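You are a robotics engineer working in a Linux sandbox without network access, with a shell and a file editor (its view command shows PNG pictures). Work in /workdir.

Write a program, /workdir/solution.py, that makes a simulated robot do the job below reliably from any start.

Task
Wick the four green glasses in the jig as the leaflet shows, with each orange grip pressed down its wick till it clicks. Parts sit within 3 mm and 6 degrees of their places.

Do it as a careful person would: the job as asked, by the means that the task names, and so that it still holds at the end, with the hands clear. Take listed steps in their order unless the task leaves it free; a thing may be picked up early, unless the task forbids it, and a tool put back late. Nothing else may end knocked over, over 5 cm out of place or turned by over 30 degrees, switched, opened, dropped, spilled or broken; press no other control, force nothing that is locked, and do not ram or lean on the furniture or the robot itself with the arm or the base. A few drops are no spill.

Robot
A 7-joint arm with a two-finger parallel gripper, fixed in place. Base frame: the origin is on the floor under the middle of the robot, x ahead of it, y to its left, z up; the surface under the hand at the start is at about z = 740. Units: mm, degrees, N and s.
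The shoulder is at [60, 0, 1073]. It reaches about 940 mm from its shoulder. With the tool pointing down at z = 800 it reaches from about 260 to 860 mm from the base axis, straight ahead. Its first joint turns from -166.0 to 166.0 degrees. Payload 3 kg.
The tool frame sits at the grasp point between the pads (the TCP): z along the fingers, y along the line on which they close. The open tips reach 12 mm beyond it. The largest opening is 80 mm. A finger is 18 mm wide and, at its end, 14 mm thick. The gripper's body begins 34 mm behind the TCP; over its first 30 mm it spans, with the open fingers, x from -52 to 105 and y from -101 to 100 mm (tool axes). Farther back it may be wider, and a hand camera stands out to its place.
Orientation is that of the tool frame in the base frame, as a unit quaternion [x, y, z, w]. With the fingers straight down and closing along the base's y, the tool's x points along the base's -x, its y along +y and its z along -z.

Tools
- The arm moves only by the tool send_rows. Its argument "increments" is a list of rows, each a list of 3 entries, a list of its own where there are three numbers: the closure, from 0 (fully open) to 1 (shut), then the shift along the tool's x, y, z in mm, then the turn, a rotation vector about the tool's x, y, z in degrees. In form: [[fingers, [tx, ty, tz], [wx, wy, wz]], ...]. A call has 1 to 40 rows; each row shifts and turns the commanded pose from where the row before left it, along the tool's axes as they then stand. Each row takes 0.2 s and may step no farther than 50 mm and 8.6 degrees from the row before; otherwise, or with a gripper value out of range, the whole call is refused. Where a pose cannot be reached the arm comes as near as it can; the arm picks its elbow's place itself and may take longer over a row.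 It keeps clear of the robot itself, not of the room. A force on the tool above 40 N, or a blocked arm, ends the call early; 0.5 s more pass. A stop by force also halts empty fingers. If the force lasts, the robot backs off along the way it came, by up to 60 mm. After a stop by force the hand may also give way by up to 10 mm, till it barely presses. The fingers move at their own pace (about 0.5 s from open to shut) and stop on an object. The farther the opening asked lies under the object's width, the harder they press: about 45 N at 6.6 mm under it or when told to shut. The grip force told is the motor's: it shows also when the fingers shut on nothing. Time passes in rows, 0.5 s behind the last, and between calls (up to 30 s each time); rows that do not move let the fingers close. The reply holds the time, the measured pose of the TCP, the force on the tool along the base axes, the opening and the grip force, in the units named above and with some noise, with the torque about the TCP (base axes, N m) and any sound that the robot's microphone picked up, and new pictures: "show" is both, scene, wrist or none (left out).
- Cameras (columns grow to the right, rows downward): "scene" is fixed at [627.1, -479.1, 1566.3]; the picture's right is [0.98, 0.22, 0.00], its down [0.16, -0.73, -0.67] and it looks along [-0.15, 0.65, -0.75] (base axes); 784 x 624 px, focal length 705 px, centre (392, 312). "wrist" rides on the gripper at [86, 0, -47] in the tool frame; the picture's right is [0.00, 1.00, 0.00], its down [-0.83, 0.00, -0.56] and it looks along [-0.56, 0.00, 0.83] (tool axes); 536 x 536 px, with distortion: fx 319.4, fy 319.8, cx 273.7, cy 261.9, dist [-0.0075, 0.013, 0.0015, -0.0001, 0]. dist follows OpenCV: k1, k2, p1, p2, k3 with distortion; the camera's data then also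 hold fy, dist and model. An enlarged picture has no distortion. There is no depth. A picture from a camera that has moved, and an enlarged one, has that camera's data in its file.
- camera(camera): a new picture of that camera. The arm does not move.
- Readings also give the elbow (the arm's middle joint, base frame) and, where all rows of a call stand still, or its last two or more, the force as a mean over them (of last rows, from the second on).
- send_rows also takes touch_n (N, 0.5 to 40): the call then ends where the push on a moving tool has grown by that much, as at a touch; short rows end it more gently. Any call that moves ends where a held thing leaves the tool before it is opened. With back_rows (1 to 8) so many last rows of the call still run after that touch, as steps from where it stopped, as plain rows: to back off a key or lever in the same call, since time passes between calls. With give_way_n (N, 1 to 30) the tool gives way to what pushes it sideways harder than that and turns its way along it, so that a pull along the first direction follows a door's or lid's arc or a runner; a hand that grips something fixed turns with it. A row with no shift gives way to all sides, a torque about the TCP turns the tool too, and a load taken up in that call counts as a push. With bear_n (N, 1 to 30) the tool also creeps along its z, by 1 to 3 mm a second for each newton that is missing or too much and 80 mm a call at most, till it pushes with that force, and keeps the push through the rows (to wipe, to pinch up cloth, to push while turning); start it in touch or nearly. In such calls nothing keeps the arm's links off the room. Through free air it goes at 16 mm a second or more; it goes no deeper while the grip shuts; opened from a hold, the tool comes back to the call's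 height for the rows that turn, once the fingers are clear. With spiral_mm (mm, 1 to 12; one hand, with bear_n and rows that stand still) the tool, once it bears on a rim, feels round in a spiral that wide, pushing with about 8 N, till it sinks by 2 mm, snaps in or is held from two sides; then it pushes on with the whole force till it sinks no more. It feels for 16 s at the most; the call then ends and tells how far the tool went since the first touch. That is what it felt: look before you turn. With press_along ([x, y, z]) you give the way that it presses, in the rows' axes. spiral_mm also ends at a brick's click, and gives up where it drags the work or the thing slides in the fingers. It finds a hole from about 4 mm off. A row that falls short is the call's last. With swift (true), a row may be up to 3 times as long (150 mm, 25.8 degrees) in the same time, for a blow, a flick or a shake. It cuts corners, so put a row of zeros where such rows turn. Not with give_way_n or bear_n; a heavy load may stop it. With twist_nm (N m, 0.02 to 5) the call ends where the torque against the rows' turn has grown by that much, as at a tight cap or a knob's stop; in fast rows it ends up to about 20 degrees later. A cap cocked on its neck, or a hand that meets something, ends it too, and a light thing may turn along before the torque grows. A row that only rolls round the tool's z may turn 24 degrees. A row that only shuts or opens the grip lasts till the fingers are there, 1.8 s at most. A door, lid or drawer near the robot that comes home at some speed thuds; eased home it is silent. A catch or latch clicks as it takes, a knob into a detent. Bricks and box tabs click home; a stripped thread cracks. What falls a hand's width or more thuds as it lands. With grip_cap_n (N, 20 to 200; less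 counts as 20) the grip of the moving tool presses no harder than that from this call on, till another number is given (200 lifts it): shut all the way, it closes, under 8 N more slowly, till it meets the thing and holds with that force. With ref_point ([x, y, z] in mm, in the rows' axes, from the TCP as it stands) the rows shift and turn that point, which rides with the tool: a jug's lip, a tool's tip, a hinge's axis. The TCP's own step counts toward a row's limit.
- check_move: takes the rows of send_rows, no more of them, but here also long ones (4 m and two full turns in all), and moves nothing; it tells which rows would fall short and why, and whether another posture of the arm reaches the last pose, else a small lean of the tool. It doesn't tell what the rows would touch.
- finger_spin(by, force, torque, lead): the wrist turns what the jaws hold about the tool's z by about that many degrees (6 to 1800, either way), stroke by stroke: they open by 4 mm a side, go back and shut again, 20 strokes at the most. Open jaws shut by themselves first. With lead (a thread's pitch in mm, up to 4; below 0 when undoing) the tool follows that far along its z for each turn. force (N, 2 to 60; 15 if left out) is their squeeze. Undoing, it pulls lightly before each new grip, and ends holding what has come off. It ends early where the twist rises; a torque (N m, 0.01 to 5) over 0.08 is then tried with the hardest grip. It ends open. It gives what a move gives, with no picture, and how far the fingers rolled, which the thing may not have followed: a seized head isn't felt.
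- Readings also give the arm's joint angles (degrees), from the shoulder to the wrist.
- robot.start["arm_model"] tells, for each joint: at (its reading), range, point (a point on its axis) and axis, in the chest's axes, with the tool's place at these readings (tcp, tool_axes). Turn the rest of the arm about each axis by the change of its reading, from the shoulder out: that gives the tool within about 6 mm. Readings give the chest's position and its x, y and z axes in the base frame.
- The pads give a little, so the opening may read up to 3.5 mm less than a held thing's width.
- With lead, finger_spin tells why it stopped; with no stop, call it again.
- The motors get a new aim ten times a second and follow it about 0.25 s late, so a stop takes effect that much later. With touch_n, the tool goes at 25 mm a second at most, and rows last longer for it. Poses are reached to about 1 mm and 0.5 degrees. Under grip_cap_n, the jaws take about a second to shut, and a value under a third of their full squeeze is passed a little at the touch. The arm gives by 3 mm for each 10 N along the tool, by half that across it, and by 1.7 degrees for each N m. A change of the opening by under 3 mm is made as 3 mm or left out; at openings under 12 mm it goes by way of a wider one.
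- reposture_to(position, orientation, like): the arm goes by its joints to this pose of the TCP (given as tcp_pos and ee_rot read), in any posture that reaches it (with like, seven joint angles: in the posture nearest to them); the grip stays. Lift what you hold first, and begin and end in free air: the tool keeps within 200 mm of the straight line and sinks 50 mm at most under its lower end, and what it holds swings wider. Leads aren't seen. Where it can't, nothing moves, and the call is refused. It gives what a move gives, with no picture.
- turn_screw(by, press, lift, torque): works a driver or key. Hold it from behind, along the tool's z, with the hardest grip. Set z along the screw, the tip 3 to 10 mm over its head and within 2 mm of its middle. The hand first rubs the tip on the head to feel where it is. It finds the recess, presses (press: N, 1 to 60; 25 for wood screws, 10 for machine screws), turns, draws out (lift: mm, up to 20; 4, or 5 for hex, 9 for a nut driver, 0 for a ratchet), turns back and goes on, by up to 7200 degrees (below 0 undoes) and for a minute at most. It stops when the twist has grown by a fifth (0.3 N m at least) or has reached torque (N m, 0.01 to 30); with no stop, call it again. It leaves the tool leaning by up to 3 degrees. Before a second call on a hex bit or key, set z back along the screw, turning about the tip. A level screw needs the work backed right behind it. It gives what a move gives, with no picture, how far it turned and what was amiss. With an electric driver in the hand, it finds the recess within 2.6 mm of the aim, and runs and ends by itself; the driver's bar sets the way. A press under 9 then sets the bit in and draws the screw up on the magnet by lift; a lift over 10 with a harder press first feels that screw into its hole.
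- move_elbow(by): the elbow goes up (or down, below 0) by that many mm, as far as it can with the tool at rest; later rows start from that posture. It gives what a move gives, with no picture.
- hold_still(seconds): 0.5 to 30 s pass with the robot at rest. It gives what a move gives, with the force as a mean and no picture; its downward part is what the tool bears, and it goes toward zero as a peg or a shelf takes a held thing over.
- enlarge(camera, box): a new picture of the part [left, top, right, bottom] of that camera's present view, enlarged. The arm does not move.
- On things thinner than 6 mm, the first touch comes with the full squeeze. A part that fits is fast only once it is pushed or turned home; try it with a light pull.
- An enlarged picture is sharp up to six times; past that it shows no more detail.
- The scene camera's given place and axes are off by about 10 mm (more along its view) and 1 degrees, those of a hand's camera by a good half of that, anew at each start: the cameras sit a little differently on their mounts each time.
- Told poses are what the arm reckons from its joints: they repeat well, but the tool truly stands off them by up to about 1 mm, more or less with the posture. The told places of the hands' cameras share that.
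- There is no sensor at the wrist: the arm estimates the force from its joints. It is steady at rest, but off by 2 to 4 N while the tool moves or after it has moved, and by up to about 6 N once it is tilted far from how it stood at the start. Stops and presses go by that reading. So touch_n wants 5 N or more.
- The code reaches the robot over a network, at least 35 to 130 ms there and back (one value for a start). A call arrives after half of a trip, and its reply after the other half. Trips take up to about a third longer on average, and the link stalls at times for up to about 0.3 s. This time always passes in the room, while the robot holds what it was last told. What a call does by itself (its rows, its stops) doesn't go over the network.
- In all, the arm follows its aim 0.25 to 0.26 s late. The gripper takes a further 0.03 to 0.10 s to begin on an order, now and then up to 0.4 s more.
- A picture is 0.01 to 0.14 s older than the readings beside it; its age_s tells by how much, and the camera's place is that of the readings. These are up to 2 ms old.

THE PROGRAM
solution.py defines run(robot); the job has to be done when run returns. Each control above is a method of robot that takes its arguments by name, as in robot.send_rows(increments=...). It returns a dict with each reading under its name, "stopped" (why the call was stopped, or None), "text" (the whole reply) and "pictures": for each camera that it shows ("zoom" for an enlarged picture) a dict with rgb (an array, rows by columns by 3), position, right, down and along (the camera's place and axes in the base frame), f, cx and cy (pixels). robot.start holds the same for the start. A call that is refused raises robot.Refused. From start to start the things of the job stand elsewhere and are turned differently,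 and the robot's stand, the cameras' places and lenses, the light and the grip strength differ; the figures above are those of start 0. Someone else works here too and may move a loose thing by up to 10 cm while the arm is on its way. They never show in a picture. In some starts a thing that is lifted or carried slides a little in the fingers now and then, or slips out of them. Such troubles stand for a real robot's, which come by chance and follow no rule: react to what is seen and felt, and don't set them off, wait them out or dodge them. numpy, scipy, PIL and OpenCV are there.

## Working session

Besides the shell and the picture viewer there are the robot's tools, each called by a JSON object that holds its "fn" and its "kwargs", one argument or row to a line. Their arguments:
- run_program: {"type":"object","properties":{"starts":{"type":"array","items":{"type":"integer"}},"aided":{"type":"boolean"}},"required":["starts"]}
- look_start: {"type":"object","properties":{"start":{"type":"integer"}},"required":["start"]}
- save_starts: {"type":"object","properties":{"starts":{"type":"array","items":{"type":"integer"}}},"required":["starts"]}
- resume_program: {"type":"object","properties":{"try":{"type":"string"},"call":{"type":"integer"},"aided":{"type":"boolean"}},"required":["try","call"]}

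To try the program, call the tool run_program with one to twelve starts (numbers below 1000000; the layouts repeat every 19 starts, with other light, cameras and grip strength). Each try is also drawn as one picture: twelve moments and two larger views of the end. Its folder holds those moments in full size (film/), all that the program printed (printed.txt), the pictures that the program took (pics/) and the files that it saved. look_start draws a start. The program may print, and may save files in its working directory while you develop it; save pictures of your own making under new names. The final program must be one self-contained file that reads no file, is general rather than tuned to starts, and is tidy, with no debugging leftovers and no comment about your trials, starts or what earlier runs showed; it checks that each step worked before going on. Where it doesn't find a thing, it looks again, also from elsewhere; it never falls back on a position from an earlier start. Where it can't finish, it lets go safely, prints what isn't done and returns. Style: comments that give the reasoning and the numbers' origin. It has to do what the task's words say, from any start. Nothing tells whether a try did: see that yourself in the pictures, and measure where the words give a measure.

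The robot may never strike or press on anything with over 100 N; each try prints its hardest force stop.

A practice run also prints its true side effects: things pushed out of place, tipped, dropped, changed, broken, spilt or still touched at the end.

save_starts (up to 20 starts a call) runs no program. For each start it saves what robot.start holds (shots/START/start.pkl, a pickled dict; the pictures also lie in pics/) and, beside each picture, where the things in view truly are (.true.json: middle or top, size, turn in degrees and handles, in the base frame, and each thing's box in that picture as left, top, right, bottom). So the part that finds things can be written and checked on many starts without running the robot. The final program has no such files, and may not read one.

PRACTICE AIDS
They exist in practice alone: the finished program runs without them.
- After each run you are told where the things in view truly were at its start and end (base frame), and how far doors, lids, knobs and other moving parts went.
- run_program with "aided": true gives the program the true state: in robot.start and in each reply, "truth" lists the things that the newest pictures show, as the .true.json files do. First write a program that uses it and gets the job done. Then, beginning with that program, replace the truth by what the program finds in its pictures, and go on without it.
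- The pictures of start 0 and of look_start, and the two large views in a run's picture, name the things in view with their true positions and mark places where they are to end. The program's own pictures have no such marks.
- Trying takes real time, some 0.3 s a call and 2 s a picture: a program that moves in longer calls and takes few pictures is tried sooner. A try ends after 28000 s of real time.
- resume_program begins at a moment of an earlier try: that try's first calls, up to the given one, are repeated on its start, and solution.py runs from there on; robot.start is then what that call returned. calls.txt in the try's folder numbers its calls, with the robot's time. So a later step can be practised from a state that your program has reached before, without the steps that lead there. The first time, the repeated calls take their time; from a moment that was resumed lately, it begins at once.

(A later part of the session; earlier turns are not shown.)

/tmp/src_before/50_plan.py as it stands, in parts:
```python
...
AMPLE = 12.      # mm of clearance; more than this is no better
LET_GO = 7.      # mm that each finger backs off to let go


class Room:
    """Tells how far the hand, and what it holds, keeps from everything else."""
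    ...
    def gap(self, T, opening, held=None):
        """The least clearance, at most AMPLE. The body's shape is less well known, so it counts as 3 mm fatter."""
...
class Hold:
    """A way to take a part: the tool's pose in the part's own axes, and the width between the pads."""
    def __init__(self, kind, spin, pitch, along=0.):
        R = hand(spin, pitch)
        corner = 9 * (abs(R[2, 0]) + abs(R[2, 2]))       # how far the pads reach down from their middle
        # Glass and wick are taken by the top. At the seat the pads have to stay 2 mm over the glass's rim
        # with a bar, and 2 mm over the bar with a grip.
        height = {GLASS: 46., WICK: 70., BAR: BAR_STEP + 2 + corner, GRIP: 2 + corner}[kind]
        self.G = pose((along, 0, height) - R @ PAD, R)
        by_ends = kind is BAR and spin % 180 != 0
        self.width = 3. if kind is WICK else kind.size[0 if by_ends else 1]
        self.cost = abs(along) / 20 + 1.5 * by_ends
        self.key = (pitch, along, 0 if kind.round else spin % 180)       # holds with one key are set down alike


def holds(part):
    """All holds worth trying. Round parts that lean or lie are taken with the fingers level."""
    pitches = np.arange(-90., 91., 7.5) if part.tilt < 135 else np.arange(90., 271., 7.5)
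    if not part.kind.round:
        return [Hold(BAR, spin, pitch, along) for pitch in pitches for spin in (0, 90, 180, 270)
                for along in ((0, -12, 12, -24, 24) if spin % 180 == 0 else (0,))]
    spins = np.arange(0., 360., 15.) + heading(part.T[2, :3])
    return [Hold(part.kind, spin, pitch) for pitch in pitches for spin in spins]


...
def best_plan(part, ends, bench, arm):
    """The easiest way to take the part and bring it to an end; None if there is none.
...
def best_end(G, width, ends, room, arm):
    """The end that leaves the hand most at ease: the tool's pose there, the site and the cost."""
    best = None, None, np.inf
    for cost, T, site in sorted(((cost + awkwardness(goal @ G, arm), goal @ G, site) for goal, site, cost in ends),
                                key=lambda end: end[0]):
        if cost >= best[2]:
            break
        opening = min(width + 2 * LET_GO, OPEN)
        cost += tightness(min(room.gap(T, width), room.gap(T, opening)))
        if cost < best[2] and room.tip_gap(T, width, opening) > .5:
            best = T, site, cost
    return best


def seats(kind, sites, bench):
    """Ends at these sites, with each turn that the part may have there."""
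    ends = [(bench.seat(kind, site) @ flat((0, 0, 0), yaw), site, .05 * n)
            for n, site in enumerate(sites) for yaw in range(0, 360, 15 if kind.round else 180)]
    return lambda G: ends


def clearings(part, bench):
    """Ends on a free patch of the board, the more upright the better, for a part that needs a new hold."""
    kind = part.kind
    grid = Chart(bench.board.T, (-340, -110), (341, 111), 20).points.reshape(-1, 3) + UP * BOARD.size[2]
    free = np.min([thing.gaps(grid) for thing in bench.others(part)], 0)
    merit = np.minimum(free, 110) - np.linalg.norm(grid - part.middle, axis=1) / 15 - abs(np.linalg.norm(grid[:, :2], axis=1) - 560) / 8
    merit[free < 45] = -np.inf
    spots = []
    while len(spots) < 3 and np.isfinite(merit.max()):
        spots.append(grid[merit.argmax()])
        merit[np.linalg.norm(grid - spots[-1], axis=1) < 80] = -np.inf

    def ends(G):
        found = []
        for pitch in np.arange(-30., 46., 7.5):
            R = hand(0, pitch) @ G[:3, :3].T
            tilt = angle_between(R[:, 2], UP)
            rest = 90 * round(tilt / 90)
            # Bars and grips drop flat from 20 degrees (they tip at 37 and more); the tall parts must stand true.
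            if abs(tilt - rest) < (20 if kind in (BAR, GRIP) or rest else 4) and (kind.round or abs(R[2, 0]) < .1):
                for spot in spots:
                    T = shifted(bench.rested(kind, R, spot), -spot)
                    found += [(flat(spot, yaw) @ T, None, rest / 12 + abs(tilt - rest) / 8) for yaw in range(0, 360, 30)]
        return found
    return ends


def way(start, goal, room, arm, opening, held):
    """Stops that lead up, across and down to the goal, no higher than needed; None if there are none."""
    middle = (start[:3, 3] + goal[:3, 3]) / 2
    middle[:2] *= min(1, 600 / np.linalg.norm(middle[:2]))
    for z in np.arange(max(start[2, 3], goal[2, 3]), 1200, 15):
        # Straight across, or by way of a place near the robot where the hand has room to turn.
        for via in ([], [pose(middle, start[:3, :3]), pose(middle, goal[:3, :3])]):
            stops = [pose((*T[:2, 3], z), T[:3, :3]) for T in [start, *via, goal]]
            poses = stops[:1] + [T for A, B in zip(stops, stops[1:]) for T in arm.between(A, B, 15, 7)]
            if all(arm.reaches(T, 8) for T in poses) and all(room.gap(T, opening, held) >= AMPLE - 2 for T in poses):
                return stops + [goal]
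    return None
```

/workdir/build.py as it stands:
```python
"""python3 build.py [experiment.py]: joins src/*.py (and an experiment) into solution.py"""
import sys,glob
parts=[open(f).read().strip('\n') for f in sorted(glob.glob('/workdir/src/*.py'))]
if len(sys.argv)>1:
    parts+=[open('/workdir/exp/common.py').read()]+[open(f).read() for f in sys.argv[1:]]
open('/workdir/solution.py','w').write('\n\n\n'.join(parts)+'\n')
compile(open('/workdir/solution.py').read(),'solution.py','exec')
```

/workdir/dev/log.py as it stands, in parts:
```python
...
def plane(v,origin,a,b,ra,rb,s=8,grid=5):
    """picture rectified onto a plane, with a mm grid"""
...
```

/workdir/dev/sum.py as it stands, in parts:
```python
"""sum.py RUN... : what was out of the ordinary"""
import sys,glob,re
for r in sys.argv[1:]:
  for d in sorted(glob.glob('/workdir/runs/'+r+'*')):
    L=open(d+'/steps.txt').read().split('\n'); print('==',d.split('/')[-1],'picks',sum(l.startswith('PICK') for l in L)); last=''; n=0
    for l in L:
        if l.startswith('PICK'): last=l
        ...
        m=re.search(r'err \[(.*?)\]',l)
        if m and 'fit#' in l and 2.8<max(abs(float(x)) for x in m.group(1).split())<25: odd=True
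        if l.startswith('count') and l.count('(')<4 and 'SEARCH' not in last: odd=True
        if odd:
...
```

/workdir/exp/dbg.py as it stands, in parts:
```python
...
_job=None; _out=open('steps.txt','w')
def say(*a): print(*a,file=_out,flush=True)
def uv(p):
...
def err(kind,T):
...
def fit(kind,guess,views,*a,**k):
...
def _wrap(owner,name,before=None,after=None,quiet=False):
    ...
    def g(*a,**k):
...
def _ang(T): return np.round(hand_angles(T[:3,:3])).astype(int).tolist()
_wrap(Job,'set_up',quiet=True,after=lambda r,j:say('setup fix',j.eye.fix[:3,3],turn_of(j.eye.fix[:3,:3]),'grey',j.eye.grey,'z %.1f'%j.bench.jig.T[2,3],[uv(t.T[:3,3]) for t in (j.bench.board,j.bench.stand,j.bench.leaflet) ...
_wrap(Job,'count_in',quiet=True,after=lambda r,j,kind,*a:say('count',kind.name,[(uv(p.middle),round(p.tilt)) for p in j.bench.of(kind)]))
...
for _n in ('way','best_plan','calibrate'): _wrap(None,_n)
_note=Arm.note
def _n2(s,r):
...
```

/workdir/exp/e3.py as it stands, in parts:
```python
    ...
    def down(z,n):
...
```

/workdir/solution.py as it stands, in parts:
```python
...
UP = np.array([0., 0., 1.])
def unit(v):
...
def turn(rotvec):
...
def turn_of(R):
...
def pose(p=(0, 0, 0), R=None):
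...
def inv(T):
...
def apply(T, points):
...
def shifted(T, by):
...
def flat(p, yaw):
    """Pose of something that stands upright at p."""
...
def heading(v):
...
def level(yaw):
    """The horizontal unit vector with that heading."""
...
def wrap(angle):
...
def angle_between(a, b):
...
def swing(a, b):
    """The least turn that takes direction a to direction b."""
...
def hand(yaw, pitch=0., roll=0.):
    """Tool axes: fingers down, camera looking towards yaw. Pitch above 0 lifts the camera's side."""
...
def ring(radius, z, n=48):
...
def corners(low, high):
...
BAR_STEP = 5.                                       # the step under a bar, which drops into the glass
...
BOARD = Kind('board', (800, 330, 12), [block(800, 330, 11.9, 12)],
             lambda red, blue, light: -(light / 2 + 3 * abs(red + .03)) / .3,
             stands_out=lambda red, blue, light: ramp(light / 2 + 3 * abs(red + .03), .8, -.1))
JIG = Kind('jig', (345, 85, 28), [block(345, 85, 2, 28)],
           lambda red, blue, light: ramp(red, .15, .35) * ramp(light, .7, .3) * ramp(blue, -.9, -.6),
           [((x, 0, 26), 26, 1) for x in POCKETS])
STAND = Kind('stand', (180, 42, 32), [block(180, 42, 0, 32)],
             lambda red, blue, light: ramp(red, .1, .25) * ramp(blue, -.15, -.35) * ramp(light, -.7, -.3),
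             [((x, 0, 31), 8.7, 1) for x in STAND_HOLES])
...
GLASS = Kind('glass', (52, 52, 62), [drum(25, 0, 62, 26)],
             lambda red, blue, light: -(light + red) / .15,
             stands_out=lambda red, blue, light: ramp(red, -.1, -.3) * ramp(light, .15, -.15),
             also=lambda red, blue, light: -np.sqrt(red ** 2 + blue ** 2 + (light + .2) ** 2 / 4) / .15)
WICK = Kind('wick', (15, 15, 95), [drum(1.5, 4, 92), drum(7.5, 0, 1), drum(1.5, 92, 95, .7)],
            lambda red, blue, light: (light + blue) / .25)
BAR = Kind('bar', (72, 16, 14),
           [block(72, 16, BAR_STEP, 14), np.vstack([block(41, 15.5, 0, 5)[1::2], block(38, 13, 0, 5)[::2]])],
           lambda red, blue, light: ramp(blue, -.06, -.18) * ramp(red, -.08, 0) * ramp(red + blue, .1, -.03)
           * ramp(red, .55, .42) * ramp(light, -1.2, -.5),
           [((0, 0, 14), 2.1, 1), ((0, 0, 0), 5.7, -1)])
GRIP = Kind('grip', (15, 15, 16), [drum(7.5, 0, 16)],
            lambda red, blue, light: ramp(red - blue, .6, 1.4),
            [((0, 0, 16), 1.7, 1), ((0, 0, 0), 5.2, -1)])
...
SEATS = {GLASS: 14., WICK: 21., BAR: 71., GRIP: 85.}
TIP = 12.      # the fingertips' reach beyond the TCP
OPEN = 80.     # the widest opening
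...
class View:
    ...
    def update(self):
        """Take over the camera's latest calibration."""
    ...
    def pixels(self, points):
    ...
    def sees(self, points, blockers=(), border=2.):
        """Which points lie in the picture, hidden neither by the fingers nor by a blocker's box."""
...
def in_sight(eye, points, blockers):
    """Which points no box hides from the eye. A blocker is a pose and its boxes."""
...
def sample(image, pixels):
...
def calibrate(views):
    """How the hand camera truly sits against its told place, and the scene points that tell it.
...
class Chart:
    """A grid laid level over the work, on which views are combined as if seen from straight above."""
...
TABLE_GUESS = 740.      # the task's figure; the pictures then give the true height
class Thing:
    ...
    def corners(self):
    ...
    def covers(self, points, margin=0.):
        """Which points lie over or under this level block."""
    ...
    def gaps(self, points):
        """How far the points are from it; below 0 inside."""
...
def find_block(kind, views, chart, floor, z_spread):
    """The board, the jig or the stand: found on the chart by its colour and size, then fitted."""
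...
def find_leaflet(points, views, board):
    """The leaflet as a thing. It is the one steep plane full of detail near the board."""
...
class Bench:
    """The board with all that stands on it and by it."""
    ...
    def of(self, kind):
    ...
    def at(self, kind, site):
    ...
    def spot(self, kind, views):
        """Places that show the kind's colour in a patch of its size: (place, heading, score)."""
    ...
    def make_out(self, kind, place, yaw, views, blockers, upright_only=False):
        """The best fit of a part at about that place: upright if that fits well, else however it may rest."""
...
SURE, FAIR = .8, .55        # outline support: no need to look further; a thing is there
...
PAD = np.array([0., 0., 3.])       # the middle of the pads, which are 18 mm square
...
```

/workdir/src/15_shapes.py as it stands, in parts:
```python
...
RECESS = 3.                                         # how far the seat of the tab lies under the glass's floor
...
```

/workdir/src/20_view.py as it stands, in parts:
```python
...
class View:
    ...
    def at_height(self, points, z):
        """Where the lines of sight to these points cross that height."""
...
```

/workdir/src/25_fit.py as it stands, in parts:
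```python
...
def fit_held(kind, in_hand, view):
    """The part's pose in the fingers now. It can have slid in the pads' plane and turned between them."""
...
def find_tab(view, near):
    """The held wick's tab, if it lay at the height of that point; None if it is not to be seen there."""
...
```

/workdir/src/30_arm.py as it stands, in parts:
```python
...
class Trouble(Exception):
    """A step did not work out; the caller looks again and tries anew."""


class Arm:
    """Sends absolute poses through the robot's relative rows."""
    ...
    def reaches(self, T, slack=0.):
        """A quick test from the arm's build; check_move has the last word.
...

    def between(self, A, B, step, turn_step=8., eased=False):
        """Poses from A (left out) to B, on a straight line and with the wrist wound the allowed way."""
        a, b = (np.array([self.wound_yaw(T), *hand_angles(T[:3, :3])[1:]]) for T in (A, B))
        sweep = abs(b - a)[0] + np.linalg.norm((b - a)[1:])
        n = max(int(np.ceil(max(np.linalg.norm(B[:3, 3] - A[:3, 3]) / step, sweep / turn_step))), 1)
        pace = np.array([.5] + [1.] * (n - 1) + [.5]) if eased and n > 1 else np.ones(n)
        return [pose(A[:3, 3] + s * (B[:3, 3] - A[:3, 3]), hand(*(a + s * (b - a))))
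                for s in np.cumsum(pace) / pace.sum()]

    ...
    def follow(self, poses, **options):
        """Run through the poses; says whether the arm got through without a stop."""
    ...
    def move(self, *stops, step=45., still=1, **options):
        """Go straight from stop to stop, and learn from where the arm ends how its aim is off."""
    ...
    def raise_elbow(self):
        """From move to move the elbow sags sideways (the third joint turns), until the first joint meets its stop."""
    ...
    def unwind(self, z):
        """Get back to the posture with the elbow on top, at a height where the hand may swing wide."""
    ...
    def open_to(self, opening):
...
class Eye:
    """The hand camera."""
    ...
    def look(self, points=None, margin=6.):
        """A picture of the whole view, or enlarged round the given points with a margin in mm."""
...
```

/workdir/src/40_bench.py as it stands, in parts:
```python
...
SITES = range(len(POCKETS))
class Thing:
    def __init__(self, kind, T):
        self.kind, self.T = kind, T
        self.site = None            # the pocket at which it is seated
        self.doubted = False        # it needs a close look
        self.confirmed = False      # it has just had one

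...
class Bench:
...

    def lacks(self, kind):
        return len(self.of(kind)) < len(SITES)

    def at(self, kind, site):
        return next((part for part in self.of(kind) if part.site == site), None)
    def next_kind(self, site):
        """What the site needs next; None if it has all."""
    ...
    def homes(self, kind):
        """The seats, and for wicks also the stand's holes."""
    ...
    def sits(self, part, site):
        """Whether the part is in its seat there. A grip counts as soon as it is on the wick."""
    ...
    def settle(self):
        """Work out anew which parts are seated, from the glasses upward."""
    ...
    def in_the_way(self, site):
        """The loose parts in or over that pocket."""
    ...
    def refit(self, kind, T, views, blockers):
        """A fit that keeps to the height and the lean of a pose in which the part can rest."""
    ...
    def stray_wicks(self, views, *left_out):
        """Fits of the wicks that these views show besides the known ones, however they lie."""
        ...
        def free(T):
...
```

```bash
cd /workdir && python3 - <<'E'
def sub(f,a,b,n=1):
    s=open(f).read(); assert s.count(a)==n,(f,a,s.count(a)); open(f,'w').write(s.replace(a,b))
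f='src/50_plan.py'
sub(f,"""LET_GO = 7.      # mm that each finger backs off to let go

""","""

def let_go_opening(width):
    \"\"\"The fingers back off 7 mm a side, but less from a wick, where they may be in the glass's mouth.\"\"\"
    return min(width + (14 if width > 5 else 10), OPEN)

""")
sub(f,"""        height = {GLASS: 46., WICK: 70., BAR: BAR_STEP + 2 + corner, GRIP: 2 + corner}[kind]
        self.G = pose((along, 0, height) - R @ PAD, R)
""","""        height = {GLASS: 46., WICK: 73., BAR: BAR_STEP + 2 + corner, GRIP: 2 + corner}[kind]
        self.G = pose(((0, 0, height + along) if kind.round else (along, 0, height)) - R @ PAD, R)
""")
sub(f,"""    return [Hold(part.kind, spin, pitch) for pitch in pitches for spin in spins]
""","""    return [Hold(part.kind, spin, pitch, along) for pitch in pitches for spin in spins
            for along in ((0, 8) if part.kind is WICK else (0,))]
""")
sub(f,"""        opening = min(width + 2 * LET_GO, OPEN)
""","""        opening = let_go_opening(width)
""")
s=open(f).read()
s=s[:s.index('def way(')]+'''def way(start, goal, room, arm, opening, held):
    """Stops that lead up, across and down to the goal, no higher than needed; None if there are none."""
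    middle = (start[:3, 3] + goal[:3, 3]) / 2
    middle[:2] *= min(1, 600 / np.linalg.norm(middle[:2]))
    # The way clears a glass wherever someone may have put one, and leaves room for a load that slides down.
    sag = UP * (0 if held is None else 8)
    hangs = TIP if held is None else max(TIP, start[2, 3] - apply(start @ held.in_hand, held.kind.skin)[:, 2].min())
    lowest = room.bench.board.top + GLASS.size[2] + hangs + 8
    for z in np.arange(max(start[2, 3], goal[2, 3], lowest), 1200, 15):
        # Straight across, or by way of a place near the robot where the hand has room to turn.
        for via in ([], [pose(middle, start[:3, :3]), pose(middle, goal[:3, :3])]):
            stops = [arm.within_reach(pose((*T[:2, 3], z), T[:3, :3]), 8) for T in [start, *via, goal]]
            poses = stops[:1] + [T for A, B in zip(stops, stops[1:]) for T in arm.between(A, B, 15, 7)]
            if all(arm.reaches(T, 12) for T in poses) and all(room.gap(shifted(T, -sag), opening, held) >= AMPLE - 3 for T in poses):
                return stops + [goal]
    return None
'''
open(f,'w').write(s)
sub('src/30_arm.py',"""    def between(self""","""    def within_reach(self, T, slack=0.):
        \"\"\"The pose, drawn towards the robot if it lies too far out.\"\"\"
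        nearer = (shifted(T, -by * level(self.bearing(T[:3, 3]))) for by in range(0, 200, 5))
        return next((near for near in nearer if self.reaches(near, slack)), T)

    def between(self""")
sub('src/30_arm.py',"""    \"\"\"A step did not work out; the caller looks again and tries anew.\"\"\"
""","""    \"\"\"A step did not work out. If things are not as they were thought to be, near tells where to look.\"\"\"

    def __init__(self, why, near=None):
        super().__init__(why)
        self.near = near
""")
E
cat > src/60_job.py <<'E'
# ---------------------------------------------------------------- getting about and looking

LOOK_HEIGHT = 55.      # mm above a grasp: the part is then in the middle of the picture, clear of the fingers


class Load:
    """The part that is in the fingers."""

    def __init__(self, part, in_hand, width):
        self.part, self.kind, self.in_hand, self.width = part, part.kind, in_hand, width
        self.misses = 0           # how often it has failed to go to its seat with this hold


class Scout:
    """Moves the hand about and keeps the bench up to date."""

    def __init__(self, robot):
        self.robot = robot
        self.arm = Arm(robot)
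        self.eye = Eye(robot, self.arm)
        self.bench = None
        self.held = None
        self.sweeps = 0

    def check_hold(self):
        if self.held is not None and self.arm.width < .4 * self.held.width:
            load, self.held = self.held, None
            raise Trouble(f'the {load.kind.name} slipped out of the fingers', near=self.arm.tool[:3, 3])

    def go(self, *stops, **options):
        """Move in free air; a stop there means that something is not as it was thought to be."""
        done = self.arm.move(*stops, **options)
        self.check_hold()
        if not done:
            raise Trouble(f'a move was cut short ({self.arm.stopped})', near=self.arm.tool[:3, 3])

    def travel(self, goal):
        stops = [goal] if self.bench is None else way(self.arm.aim, goal, Room(self.bench), self.arm, self.arm.width, self.held)
        if stops is None:
            raise Trouble('there is no clear way')
        self.go(*stops, still=3)
        self.arm.raise_elbow()
        self.check_hold()

    def feel_to(self, goal, force, gentle=6.):
        """Move straight to the goal until something pushes back; says whether something did.

        The arm stops 0.25 s late, so the last millimetres go at 10 mm/s, which adds under 10 N.
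        """
        start = self.arm.aim
        length = np.linalg.norm(goal[:3, 3] - start[:3, 3])
        near = shifted(goal, (start[:3, 3] - goal[:3, 3]) * min(gentle / max(length, 1e-6), 1))
        poses = self.arm.between(start, near, 5) * int(length > gentle) + self.arm.between(near, goal, 2)
        touched = not self.arm.follow(poses + poses[-1:], touch_n=force)
        self.check_hold()
        return touched

    def masked(self, view):
        """The view, with what the held part covers counted as unseen."""
        if self.held is not None:
            view.hand.append((view.tool @ self.held.in_hand, self.held.kind.boxes))
        return view

    def find_jig(self):
        """Look down from high up: first where the scene camera is aimed, then to either side and nearer."""
        scene = self.robot.start['pictures']['scene']
        aim = np.add(scene['position'], np.multiply(scene['along'], (TABLE_GUESS - scene['position'][2]) / scene['along'][2]))
        for aside, radius in ((0, np.hypot(*aim[:2]) - 40), (-30, 500), (30, 500), (-60, 500), (60, 500)):
            bearing = heading(aim) + aside
            self.travel(pose(np.clip(radius, 400, 650) * level(bearing) + UP * (TABLE_GUESS + 430), hand(bearing, 20)))
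            view = self.eye.look()
            chart = Chart(flat(view.eye + 420 * view.pose[:3, 2], 0), (-480, -480), (480, 480), 5)
            jig = find_block(JIG, [view], chart, TABLE_GUESS + BOARD.size[2], 15)
            if jig is not None:
                return jig, view
        raise Trouble('the jig is not to be seen')

    def facing(self, T):
        """The same level pose, turned half round if need be, so that its y points away from the robot."""
        return T if T[:3, 1] @ level(self.arm.bearing(T[:3, 3])) > 0 else T @ flat((0, 0, 0), 180)

    def tour(self, frame, stops):
        """Pictures from (along, across, height, yaw, pitch, roll), all counted from the frame."""
        views = []
        for u, v, z, yaw, pitch, roll in stops:
            T = self.arm.within_reach(pose(apply(frame, (u, v, z)), hand(heading(frame[:3, 1]) + yaw, pitch, roll)))
            if self.arm.reaches(T) and (self.bench is None or Room(self.bench).gap(T, self.arm.width, self.held) >= AMPLE):
                self.travel(T)
                views.append(self.masked(self.eye.look()))
        return views

    def set_up(self):
        """Calibrate the hand camera and find all that stays put. Returns pictures of the whole board."""
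        jig, first = self.find_jig()
        frame = self.facing(jig.T)
        sweep = self.tour(frame, [(u, -30, 280, 0, 18, 0) for u in (-280, -95, 95, 280)])
        views = list(sweep)
        for again in range(3):
            # The jig's grain and the leaflet, seen with the hand turned and leant every way.
            views += self.tour(shifted(frame, UP * 25 * again), [
                (100, 30, 240, 60, 0, 15), (90, 10, 190, 30, -10, 0), (0, 20, 220, 0, 25, 0),
                (-90, 10, 190, -30, -10, 0), (-100, 30, 240, -60, 0, -15)])
            found = calibrate([first] + views)
            if found is None:
                continue
            self.eye.fix, points = found
            # Most of what lies round the jig is bare board.
            around = Chart(frame, (-340, -170), (340, 100), 8).points
            bare = ~jig.covers(around, 35)
            self.eye.grey = np.median(np.vstack([sample(view.smooth, view.pixels(around))[view.sees(around) & bare]
                                                 for view in sweep]), 0)
            for view in [first] + views:
                view.update()
            on_top = points[jig.covers(points, -5) & (abs(points[:, 2] - jig.top) < 20)]
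            floor = np.median(on_top[:, 2]) - JIG.size[2] if len(on_top) > 20 else jig.T[2, 3]
            chart = Chart(frame, (-560, -340), (560, 340), 4)
            blocks = [find_block(BOARD, [first] + sweep, chart, floor - BOARD.size[2], .01),
                      find_block(JIG, views, chart, floor, .01), find_block(STAND, views, chart, floor, .01)]
            leaflet = blocks[0] and find_leaflet(points, [first] + views, blocks[0])
            if all(blocks) and leaflet:
                for thing in blocks:
                    thing.T = self.facing(thing.T)
                self.bench = Bench(*blocks, leaflet)
                return views
        raise Trouble('the board, the jig, the stand or the leaflet could not be made out')

    def close_looks(self, place, size, count, *left_out):
        """Enlarged pictures of a place from well different sides, all with a clear line of sight."""
        room, blockers = Room(self.bench), self.bench.blockers(place, *left_out)
        probes = place + corners(*[[s * min(size / 4, 10)] * 2 + [z] for s, z in ((-1, 0), (1, 4))])
        options = []
        for yaw, pitch in itertools.product(range(0, 360, 30), (-15, 0, 15)):
            R = hand(self.arm.bearing(place) + yaw, pitch)
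            camera = pose(R=R) @ self.eye.mount
            for distance in (170, 210, 260, 320):
                T = pose(place - camera[:3, 2] * (distance + size / 2) - camera[:3, 3], R)
                if self.arm.reaches(T) and room.gap(shifted(T, -UP * 10), self.arm.width, self.held) >= AMPLE:
                    clear = in_sight(T[:3, 3] + camera[:3, 3], probes, blockers).mean()
                    options.append((T, camera[:3, 2], 60 * clear - distance / 8 - abs(wrap(yaw)) / 12 - abs(pitch) / 3))
                    break
        views = []
        while options and len(views) < count:
            options.sort(key=lambda o: o[2] + min([45] + [angle_between(o[1], v.pose[:3, 2]) for v in views]))
            T = options.pop()[0]
            if way(self.arm.aim, T, room, self.arm, self.arm.width, self.held):
                self.travel(T)
                views.append(self.masked(self.eye.look(place + corners([-size / 2] * 3, [size / 2] * 3))))
        return views

    def inspect(self, part):
        """Make out a part from close by; says whether it is there."""
        views = self.close_looks(part.middle, max(part.kind.size) + 16, 3, part)
        f = self.bench.make_out(part.kind, part.middle, heading(part.T[:3, 0]), views, part)
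        part.doubted, part.confirmed = False, True
        if f.support > FAIR:
            part.T = f.T
        return f.support > FAIR and all(other.gaps(part.middle) > 2 for other in self.bench.of(part.kind) if other is not part)

    def missing(self, kind):
        return len(SITES) - len(self.bench.of(kind)) - (self.held is not None and self.held.kind is kind)

    def count_in(self, kind, views):
        """Add to the bench such parts of that kind as these pictures show and it does not know yet."""
        bench = self.bench

        def add(fits):
            for f in sorted(fits, key=lambda f: -f.support):
                part = Thing(kind, f.T)
                if (self.missing(kind) and f.support > .25 and all(other.gaps(part.middle) > 2 for other in bench.of(kind))
                        and (f.support > SURE and part.tilt < 4 or self.inspect(part))):
                    bench.parts.append(part)
        if self.missing(kind) and kind is WICK:
            fits = [bench.refit(WICK, T, views, bench.blockers(T[:3, 3])) for T in bench.homes(WICK)]
            add(f for f in fits if f.support > FAIR)
            if self.missing(kind):
                add(bench.stray_wicks(views))
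        elif self.missing(kind):
            add(bench.make_out(kind, place, yaw, views, upright_only=True) for place, yaw, _ in bench.spot(kind, views))
        bench.settle()

    def follow_blocks(self, views):
        """If the jig or the stand has been moved, move it on the bench too, with what is in it."""
        bench = self.bench
        for thing in (bench.jig, bench.stand):
            load = [part for part in bench.parts if thing.covers(part.middle)]
            here = fit(thing.kind, thing.T, views, 3, [1, 1, .01, .01, .01, .3], bench.blockers(thing.middle, thing))
            if here.seen > .5 and here.support < .5:
                found = find_block(thing.kind, views, Chart(thing.T, (-330, -240), (330, 240), 4), thing.T[2, 3], .01)
                if found is not None:
                    T = min(found.T, found.T @ flat((0, 0, 0), 180), key=lambda T: angle_between(T[:3, 0], thing.T[:3, 0]))
                    for part in load:
                        part.T = T @ inv(thing.T) @ part.T
                    thing.T = T

    def take_stock(self, views, near, radius):
        """Check the known parts within that radius against the pictures, then add those that were missing."""
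        bench = self.bench
        self.follow_blocks(views)
        for part in sorted(bench.parts, key=lambda part: -part.T[2, 3]):
            # A seated part is vouched for by the one that sits on it.
            bench.settle()
            covered = part.site is not None and any(other.site == part.site and other.T[2, 3] > part.T[2, 3] for other in bench.parts)
            if part.doubted or not covered and np.linalg.norm((part.middle - near)[:2]) < radius:
                f = bench.refit(part.kind, part.T, views, bench.blockers(part.middle, part))
                unsure = f.seen > .5 and (f.support < FAIR or np.linalg.norm(f.T[:3, 3] - part.T[:3, 3]) > 3)
                if (part.doubted or unsure) and not self.inspect(part):
                    bench.parts.remove(part)
        for kind in SEATS:
            self.count_in(kind, views)

    def look_round(self, near):
        place = np.array([*near[:2], self.bench.jig.top + 10])
        self.take_stock(self.close_looks(place, 260, 4), place, 130)

    def sweep(self):
        """Look over the whole board, each time from another side."""
        self.sweeps += 1
        yaw, pitch = ((0, 5), (35, 10), (-35, 10))[self.sweeps % 3]
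        stops = [(u, v, 270, yaw, pitch, 0) for v, row in ((-90, (-320, -105, 105, 320)), (70, (290, 95, -95, -290))) for u in row]
        self.take_stock(self.tour(self.bench.board.T, stops), self.bench.board.middle, np.inf)
E
cat > src/70_work.py <<'E'
# ---------------------------------------------------------------- the job

class Job(Scout):
    def __init__(self, robot):
        super().__init__(robot)
        self.clicked = set()      # the sites whose grip has clicked

    def doubt(self, part, why):
        part.doubted = True
        return Trouble(f'the {part.kind.name} {why}', near=part.middle)

    def pick(self, plan):
        part, kind, arm = plan.part, plan.part.kind, self.arm
        G = inv(part.T) @ plan.pick
        closing = plan.pick[:3, 1]
        up = unit(UP - closing * closing[2])
        arm.closure = 1 - plan.opening / OPEN
        self.travel(shifted(plan.pick, up * LOOK_HEIGHT))
        view, blockers = self.eye.look(), self.bench.blockers(part.middle, part)
        f = fit(kind, part.T, [view], 4, [3, 3, .5, .5, .5, 3], blockers)
        # This one view may be a poor one, so a part that has just been seen from all sides needs less.
        confirmed, part.confirmed = part.confirmed, False
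        if f.support > .45:
            part.T = f.T
        elif f.support < .2 or not confirmed:
            raise self.doubt(part, 'is not where it was')
        pick = part.T @ G
        if Room(self.bench, part).gap(pick, plan.opening) < 1:
            raise Trouble(f'the fingers would not fit beside the {kind.name}')
        self.go(shifted(pick, up * (LOOK_HEIGHT - 15)), still=2)
        if self.feel_to(pick, 7, gentle=0) and arm.tool[2, 3] > pick[2, 3] + 2:
            raise self.doubt(part, 'could not be reached: the fingers met something')
        arm.open_to(0)
        # The pads give, so the opening reads up to 3.5 mm short.
        if not max(plan.hold.width - 4, .8) < arm.width < plan.hold.width + 1.5:
            arm.open_to(plan.opening)
            raise self.doubt(part, 'was not caught')
        # The pads have brought it to the middle between them, and square to them.
        in_hand = inv(arm.tool) @ part.T
        pinch = apply(in_hand, apply(G, PAD) * ((0, 0, 1) if kind.round else (abs(G[0, 1]) < .5, abs(G[1, 1]) < .5, 1)))
        square = swing(in_hand[:3, 2], in_hand[:3, 2] * (1, 0, 1))
        self.held = Load(part, pose(pinch * (1, 0, 1), square) @ pose(-pinch) @ in_hand, arm.width)
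        self.bench.parts.remove(part)

    def release(self, T):
        """Open the fingers and draw them up; the part is then taken to have that pose."""
        part = self.held.part
        self.arm.open_to(let_go_opening(self.held.width))
        part.T, part.site, self.held = T, None, None
        self.bench.parts.append(part)
        self.go(shifted(self.arm.aim, UP * LOOK_HEIGHT), step=15, still=3)
        return part

    def move_tab(self, tab):
        """Note that the held wick's tab is at that point of the tool's axes; its stem still runs through the pads."""
        foot, stem = self.held.in_hand[:3, 3], self.held.in_hand[:3, 2]
        pinch = foot + stem * ((PAD - foot) @ stem)
        self.held.in_hand = pose(tab, swing(stem, pinch - tab) @ self.held.in_hand[:3, :3])

    def see_held(self, view):
        """Measure how the part sits in the fingers; if it has slid much, the way to its seat has to be planned anew."""
        load, before = self.held, self.held.in_hand
        if load.kind is WICK:
            tab = find_tab(view, apply(view.tool, before[:3, 3]))
            if tab is not None:
                self.move_tab(apply(inv(view.tool), tab) * (1, 0, 1))
        else:
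            f = fit_held(load.kind, before, view)
            if f.support > .4:
                load.in_hand = inv(view.tool) @ f.T
        if np.linalg.norm((load.in_hand - before)[:3, 3]) > 5 or angle_between(load.in_hand[:3, 2], before[:3, 2]) > 5:
            # Too little of a held glass shows to be sure of a new pose; it is set down and taken afresh.
            load.misses += 3 * (load.kind is GLASS)
            raise Trouble(f'the {load.kind.name} has slid in the fingers')

    def see_site(self, view, kind, site):
        """Where the seat is, judged by what the part is to rest in."""
        bench = self.bench
        seat = bench.seat(kind, site)[:3, 3]
        base = bench.jig if kind is GLASS else bench.at(BAR if kind is GRIP else GLASS, site)
        blockers = bench.blockers(seat, base) + [(glass.T, GLASS.boxes) for glass in bench.of(GLASS) if kind is GLASS]
        f = fit(base.kind, base.T, [self.masked(view)], 4, [2, 2, .2, .05, .05, .5], blockers, pivot=seat)
        confirmed, base.confirmed = base.confirmed, kind is GLASS
        if f.support > .4:
            base.T = f.T
        elif f.support < .2 or not confirmed:
            raise self.doubt(base, 'is not where it was')
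        return bench.seat(kind, site)[:3, 3] if kind is GLASS else np.array([*base.T[:2, 3], seat[2]])

    def lower_wick(self, seat):
        """Feel the tab into the recess in the glass's floor, which leaves it half a millimetre a side.

        The wick creeps in the fingers, so the tab is first set on the flat floor beside the recess: at that known
        height one picture tells where it is. Later, the line of sight tells if it has dropped in or hangs on the edge.
        """
        load, arm = self.held, self.arm
        beside = unit(arm.aim[:3, 0] * (-1, -1, 0)) * 5
        sideways = [0.]
        for attempt in range(6):
            end = shifted(seat, beside + UP * RECESS if attempt == 0 else 0) @ inv(load.in_hand)
            # The second move takes out what joint friction has left of the first.
            for _ in range(2 if attempt else 1):
                self.go(shifted(end, UP * (RECESS + 2 if attempt else 20)), step=8, still=2)
            # It slides up in the fingers at about 6 N, so the touch may not be felt.
            self.feel_to(shifted(end, -UP * (2 if attempt else 4)), 6, gentle=25)
            view = self.eye.look(seat[:3, 3] + ring(14, RECESS), 2)
            expected = apply(view.tool, load.in_hand[:3, 3])
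            tab = find_tab(view, np.array([*expected[:2], seat[2, 3] + RECESS]))
            if tab is None:
                if attempt:
                    return
                continue
            dropped = view.at_height(tab, seat[2, 3])
            if attempt and abs((dropped - expected) @ beside) < abs((tab - expected) @ beside) and np.linalg.norm(dropped - seat[:3, 3]) < 2.5:
                return
            # The tab trembles by half a millimetre along the closing line, so there the mean of all sights counts.
            x, y, z = apply(inv(view.tool), tab)
            sideways.append(y)
            self.move_tab(np.array([x, np.mean(sideways), z]))

    def lower(self, end):
        """Lower the held part until it rests; says how far short of the end that is."""
        for force in (7, 7, 10):
            self.feel_to(shifted(end, -UP * 4), force, gentle=10)
            short = self.arm.tool[2, 3] - end[2, 3]
            if short < 4:
                break
        return short

    def press(self, site):
        """Press the held grip down, harder and harder, until it clicks. Push fits take up to about 25 N."""
        for force in (12, 18, 25, 32):
            if self.arm.clicks:
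                break
            self.feel_to(shifted(self.arm.aim, -UP * 14), force, gentle=14)
        if self.arm.clicks:
            self.clicked.add(site)

    def put_in(self, goal, site):
        """Carry the held part over its seat, lower it there, let go and check it."""
        load, kind, arm, bench = self.held, self.held.kind, self.arm, self.bench
        # It has to pass the jig's top, the glass's rim or the wick's tip.
        depth = {GLASS: JIG.size[2], WICK: SEATS[GLASS] + GLASS.size[2]}.get(kind, SEATS[WICK] + WICK.size[2]) - SEATS[kind]
        self.travel(shifted(goal, UP * (depth + 20)) @ inv(load.in_hand))
        view = self.eye.look()
        self.see_held(view)
        seat = pose(self.see_site(view, kind, site), goal[:3, :3])
        end = seat @ inv(load.in_hand)
        entry = shifted(end, UP * (depth + 4))
        if kind in (BAR, GRIP):
            entry[:2, 3] += apply(bench.at(WICK, site).T, (0, 0, WICK.size[2]))[:2] - seat[:2, 3]
        self.go(entry, step=10, still=2)
        arm.clicks = 0
        if kind is WICK:
            self.lower_wick(seat)
        else:
            short = self.lower(end)
            if kind is GRIP and short < 8:
                self.press(site)
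            elif short > 4:
                self.go(entry, step=10)
                raise Trouble(f'the {kind.name} would not go in')
        self.check_seat(self.release(seat), site)

    def check_seat(self, part, site):
        """See that the part has come to rest in its seat, and that the wick stands."""
        bench, views = self.bench, [self.eye.look()]
        if part.kind is WICK:             # a wick that leans along the line of sight looks upright
            views += self.close_looks(part.middle, 100, 2, part)
        for thing in [part] + [bench.at(WICK, site)] * (part.kind is BAR):
            spread = [.7, .7, .3, 4, 4, .01] if thing.kind is WICK else [2, 2, .7, .5, .5, 3]
            f = fit(thing.kind, thing.T, views, 4, spread, bench.blockers(thing.middle, thing), pivot=thing.T[:3, 3])
            if f.support < (.7 if len(views) > 1 else .45) or not bench.sits(Thing(thing.kind, f.T), site):
                part.doubted = True
                raise self.doubt(thing, 'is not seated')
            thing.T = f.T
        part.site = site

    def put_down(self, goal):
        """Set the held part down on the board, and see how it has settled."""
        end = goal @ inv(self.held.in_hand)
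        self.travel(shifted(end, UP * 30))
        self.feel_to(shifted(end, -UP * 10), 7, gentle=25)
        part = self.release(self.arm.tool @ self.held.in_hand)
        if not self.inspect(part):
            raise self.doubt(part, 'is not where it was left')

    def press_again(self, site):
        """Take hold of a grip that is on its wick but has not clicked, and press it home."""
        grip = self.bench.at(GRIP, site)
        plan = best_plan(grip, lambda G: [(grip.T, site, 0)], self.bench, self.arm)
        if plan is None:
            raise Trouble('the grip cannot be taken hold of')
        self.pick(plan)
        self.arm.clicks = 0
        self.press(site)
        self.check_seat(self.release(pose((*grip.T[:2, 3], self.bench.seat(GRIP, site)[2, 3]), grip.T[:3, :3])), site)

    def to_seats(self, part):
        """The ends for a part at the sites that need it next and are free."""
        return seats(part.kind, [site for site in SITES if self.bench.next_kind(site) is part.kind
                                 and all(other is part for other in self.bench.in_the_way(site))], self.bench)

    def take(self, kind):
        """Pick up a part that can go to its seat, or else one that is better set down elsewhere first."""
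        bench, arm = self.bench, self.arm
        strays = [part for site in SITES if bench.next_kind(site) is kind for part in bench.in_the_way(site)]
        # Those that are in the way or lie askew go first, while there is a choice of sites.
        loose = sorted((part for part in bench.of(kind) if part.site is None),
                       key=lambda part: (part not in strays, -round(part.tilt / 20)))
        plans = itertools.chain((best_plan(part, clearings(part, bench), bench, arm) for part in strays if part.kind is not kind),
                                (best_plan(part, self.to_seats(part), bench, arm) for part in loose),
                                (best_plan(part, clearings(part, bench), bench, arm) for part in loose))
        plan = next((plan for plan in plans if plan is not None), None)
        if plan is None:
            for part in loose:
                part.doubted = True
            raise Trouble(f'no {kind.name} is to be had')
        self.pick(plan)
        return plan.goal, plan.site

    def replan(self, kind):
        """A new end for the part in the fingers: a seat while that still promises well, else the board."""
        load, G = self.held, inv(self.held.in_hand)
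        ends = [(goal, site, cost + 20) for goal, site, cost in clearings(load.part, self.bench)(G)]
        if load.misses < 3 and load.kind is kind:
            ends += self.to_seats(load.part)(G)
        tool, site, _ = best_end(G, load.width, ends, Room(self.bench), self.arm)
        if tool is None:
            raise Trouble(f'there is nowhere to set the {load.kind.name} down')
        return tool @ load.in_hand, site

    def advance(self, kind):
        goal, site = self.take(kind) if self.held is None else self.replan(kind)
        if site is None:
            self.put_down(goal)
        else:
            self.put_in(goal, site)

    def recover(self, trouble):
        """Draw the hand up, and look again at whatever is in doubt or missing."""
        arm, bench = self.arm, self.bench
        if self.held is not None:
            self.held.misses += 1
        # Empty fingers that have snapped shut open again only when they are clear.
        arm.move(shifted(arm.aim, UP * max(bench.jig.top + 130 - arm.aim[2, 3], 10)), step=15)
        if abs(arm.joints[2]) > 45 or 'out of reach' in str(trouble):
            arm.unwind(bench.jig.top + 330)
        if self.held is None:
            arm.open_to(OPEN)
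        if trouble.near is not None:
            self.look_round(trouble.near)
        if any(map(self.missing, SEATS)) or any(part.doubted for part in bench.parts):
            self.sweep()

    def work(self):
        """Step by step as the leaflet goes: all glasses, all wicks, all bars, all grips."""
        views = self.set_up()
        for kind in SEATS:
            self.count_in(kind, views)
        trouble = Trouble('some parts have not been found') if any(map(self.missing, SEATS)) else None
        tries, presses, checks = dict.fromkeys(SEATS, 16), dict.fromkeys(SITES, 1), 2
        for _ in range(100):
            try:
                if trouble is not None:
                    last, trouble = trouble, None
                    self.recover(last)
                kind = next((kind for kind in SEATS if tries[kind] and kind in map(self.bench.next_kind, SITES)), None)
                silent = [site for site in SITES if self.bench.at(GRIP, site) and site not in self.clicked and presses[site]]
                if silent and self.held is None:
                    presses[silent[0]] -= 1
                    self.press_again(silent[0])
                elif kind is not None:
                    tries[kind] -= 1
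                    self.advance(kind)
                elif self.held is not None:
                    self.advance(None)
                else:
                    return
            except Trouble as new:
                trouble = new
            except self.robot.Refused as refusal:
                trouble = Trouble(f'the robot refused a call ({refusal})')

    def finish(self):
        """Leave the hand empty and clear, and tell what is not done."""
        arm, bench = self.arm, self.bench
        if self.held is not None:
            self.feel_to(shifted(arm.aim, -UP * (arm.aim[2, 3] - bench.board.top)), 7)
            self.release(arm.tool @ self.held.in_hand)
        if bench is None:
            return print('Not done: nothing has been put together.')
        arm.move(arm.within_reach(pose((*arm.aim[:2, 3], max(arm.aim[2, 3], bench.jig.top + 220)), arm.aim[:3, :3])), step=30)
        for site in SITES:
            kind = bench.next_kind(site)
            if kind is not None or site not in self.clicked:
                print(f'Not done: pocket {site + 1}', f'lacks its {kind.name}.' if kind else 'has a grip that did not click.')


def run(robot):
    job = Job(robot)
    try:
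        job.work()
    except Trouble as trouble:
        print('Stopped:', trouble)
    finally:
        job.finish()
E
sed -i 's/^def clearings(part, bench):/def clearings(part, bench):/' src/50_plan.py
python3 - <<'E'
f='/workdir/exp/dbg.py'; s=open(f).read()
a=s.index("_wrap(Job,'set_up'"); b=s.index("_note=Arm.note")
s=s[:a]+'''_wrap(Scout,'set_up',quiet=True,after=lambda r,j:say('setup fix',j.eye.fix[:3,3],turn_of(j.eye.fix[:3,:3]),'grey',j.eye.grey,'z %.1f'%j.bench.jig.T[2,3],[uv(t.T[:3,3]) for t in (j.bench.board,j.bench.stand,j.bench.leaflet)]))
_miss=[0]
_wrap(Scout,'count_in',quiet=True,before=lambda j,k,v:_miss.append(j.missing(k)),after=lambda r,j,kind,*a:_miss.pop() and say('count',kind.name,'missing',j.missing(kind),[(uv(p.middle),round(p.tilt),p.site) for p in j.bench.of(kind)]))
_last=[None]
_wrap(Bench,'make_out',after=lambda f,*a,**k:_last.__setitem__(0,f))
_wrap(Scout,'inspect',quiet=True,after=lambda r,j,part:say('   inspect',r,part.kind.name,uv(apply(_last[0].T,part.kind.middle)),'v%d'%(_nv[0]-1),'sup %.2f'%_last[0].support,np.round(_last[0].shares,2),err(part.kind,_last[0].T)))
_wrap(Job,'pick',before=lambda j,p:say('PICK',p.part.kind.name,uv(p.part.middle),'tilt %d'%p.part.tilt,'hand',_ang(p.pick),'key',np.array(p.hold.key),'open',p.opening,'site',p.site,_ang(p.goal@inv(p.part.T)@p.pick),'cost %.1f'%p.cost,'call',len(j.robot.log)),after=lambda r,j,p:say('   width',j.arm.width,j.arm.reply['gripper_force']))
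_wrap(Scout,'feel_to',after=lambda r,j,goal,force,**k:r and say('   touch',force,'above goal %.1f'%(j.arm.tool[2,3]-goal[2,3]),'F',j.arm.force,j.arm.reply.get('heard',''),'' if 'changed by as much' in j.arm.stopped else j.arm.stopped))
_wrap(Job,'put_down',before=lambda j,g:say('   PUT DOWN',uv(g[:3,3]),'tilt %d'%angle_between(g[:3,2],UP)))
_wrap(Job,'replan',after=lambda r,j,k:say('   REPLAN site',r[1],_ang(r[0]@inv(j.held.in_hand)),'call',len(j.robot.log)))
_wrap(Scout,'look_round',before=lambda j,n:say('LOOK ROUND',uv(n),'v%d'%_nv[0],'call',len(j.robot.log)))
_wrap(Scout,'sweep',before=lambda j:say('SWEEP','v%d'%_nv[0]))
_wrap(Scout,'take_stock',quiet=True)
_wrap(Scout,'follow_blocks',before=lambda j,v:_last.append((j.bench.jig.T,j.bench.stand.T)),after=lambda r,j,v:[say('   NOTE block moved',t.kind.name,t.T[:3,3]-T[:3,3],err(t.kind,t.T)) for t,T in zip((j.bench.jig,j.bench.stand),_last.pop()) if not np.allclose(t.T,T)])
_wrap(Arm,'unwind',before=lambda a,z:say('   NOTE unwind',a.joints))
def _tab(r,view,near):
    W=[t for t in _job.robot.truth if 'wick' in t['name'].split()[-1]]
    t=min(W,key=lambda t:np.linalg.norm(t['centre'][:2]-near[:2])) if W else {}
    say('      tab v%d'%view.n,None if r is None else ((r-near)@view.tool[:3,:3]).round(2),'true z',t.get('foot_top_z',[0])[0],t.get('tilt'))
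_wrap(None,'find_tab',quiet=True,after=_tab)
def _held(f,kind,H,view):
    _fits.append((kind.name,view.tool@H,f.T,[view.n],(4,[3,.3,3,.5,5,.5]),{},f.support)); T=inv(view.tool)@f.T
    say('      held fit#%d'%(len(_fits)-1),kind.name,'v%d'%view.n,'sup %.2f'%f.support,'slid',(T-H)[:3,3].round(1),'%.1fdeg'%angle_between(T[:3,2],H[:3,2]),err(kind,f.T))
_wrap(None,'fit_held',quiet=True,after=_held)
for _n in ('advance','put_in','see_site','see_held','press_again','check_seat','recover'): _wrap(Job,_n)
for _n in ('travel','go'): _wrap(Scout,_n)
for _n in ('way','best_plan','calibrate','find_threads'): _wrap(None,_n)
'''+s[b:]
open(f,'w').write(s)
f='/workdir/dev/sum.py'; s=open(f).read()
s=s.replace("if l.startswith('count') and l.count('(')<4 and 'SEARCH' not in last: odd=True","if l.startswith('count') and 'missing 0' not in l: odd=True")
open(f,'w').write(s)
E
grep -n "\.opening\|\.corners()" src/*.py dev/*.py | grep -v "plan.opening" | head; python3 build.py exp/dbg.py; python3 -m pyflakes solution.py 2>/dev/null | head
```

```text
src/50_plan.py:90:        self.part, self.hold, self.pick, self.opening = part, hold, pick, opening
```

```bash
cd /workdir && cat > dev/ed.py <<'E'
def sub(f,a,b,n=1):
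    f='/workdir/'+f; s=open(f).read(); assert s.count(a)==n,(f,a,s.count(a)); open(f,'w').write(s.replace(a,b))
def between(f,a,b,new):
    f='/workdir/'+f; s=open(f).read(); assert s.count(a)==1,(f,a,s.count(a)); i=s.index(a); j=s.index(b,i); open(f,'w').write(s[:i]+new+s[j:])
E
python3 - <<'E'
exec(open('/workdir/dev/ed.py').read())
f='src/70_work.py'
between(f,"        # The pads have brought it","        self.bench.parts.remove(part)",'''        # The pads have centred and squared it, so it differs from the planned hold only within their plane.
        off = inv(arm.tool) @ part.T @ plan.hold.G
        off = pose(off[:3, 3] * (1, 0, 1), turn(turn_of(off[:3, :3]) * (0, 1, 0)))
        self.held = Load(part, off @ inv(plan.hold.G), arm.width)
''')
between(f,"        view, blockers = self.eye.look(), self.bench.blockers(part.middle, part)","        pick = part.T @ G",'''        self.adopt(part, fit(kind, part.T, [self.eye.look()], 4, [3, 3, .5, .5, .5, 3], self.bench.blockers(part.middle, part)))
''')
between(f,"        f = fit(base.kind, base.T,","        return bench.seat(kind, site)[:3, 3] if",'''        self.adopt(base, fit(base.kind, base.T, [self.masked(view)], 4, [2, 2, .2, .05, .05, .5], blockers, pivot=seat))
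''')
sub(f,"    def pick(self, plan):",'''    def adopt(self, thing, f):
        """Take over the fit from one view. The view may be a poor one, so a weak fit is let pass after a closer look."""
        confirmed, thing.confirmed = thing.confirmed, False
        if f.support > .45:
            thing.T = f.T
        elif f.support < .2 or not confirmed:
            raise self.doubt(thing, 'is not where it was')

    def pick(self, plan):''')
sub(f,"if kind is GRIP and short < 8:","if kind is GRIP and short < depth - 12:      # the wick's tip is well up in it")
sub(f,"tries, presses, checks = dict.fromkeys(SEATS, 16), dict.fromkeys(SITES, 1), 2","tries, presses, checked = dict.fromkeys(SEATS, 16), dict.fromkeys(SITES, 1), False")
sub(f,"""                    self.advance(None)
                else:""","""                    self.advance(None)
                elif not checked:
                    checked = True
                    self.look_round(self.bench.jig.middle)
                else:""")
f='src/60_job.py'
sub(f,"part.doubted, part.confirmed = False, True","part.doubted, part.confirmed = False, part.doubted")
sub(f,"""            load = [part for part in bench.parts if thing.covers(part.middle)]
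""","""            thing.doubted, thing.confirmed = False, thing.doubted
            load = [part for part in bench.parts if thing.covers(part.middle)]
""")
sub('src/40_bench.py',"# it has just had one","# it was doubted and has had that look")
sub('src/40_bench.py','''    def lacks(self, kind):
        return len(self.of(kind)) < len(SITES)

''','')
E
python3 build.py exp/dbg.py
```

```text
(no output)
```

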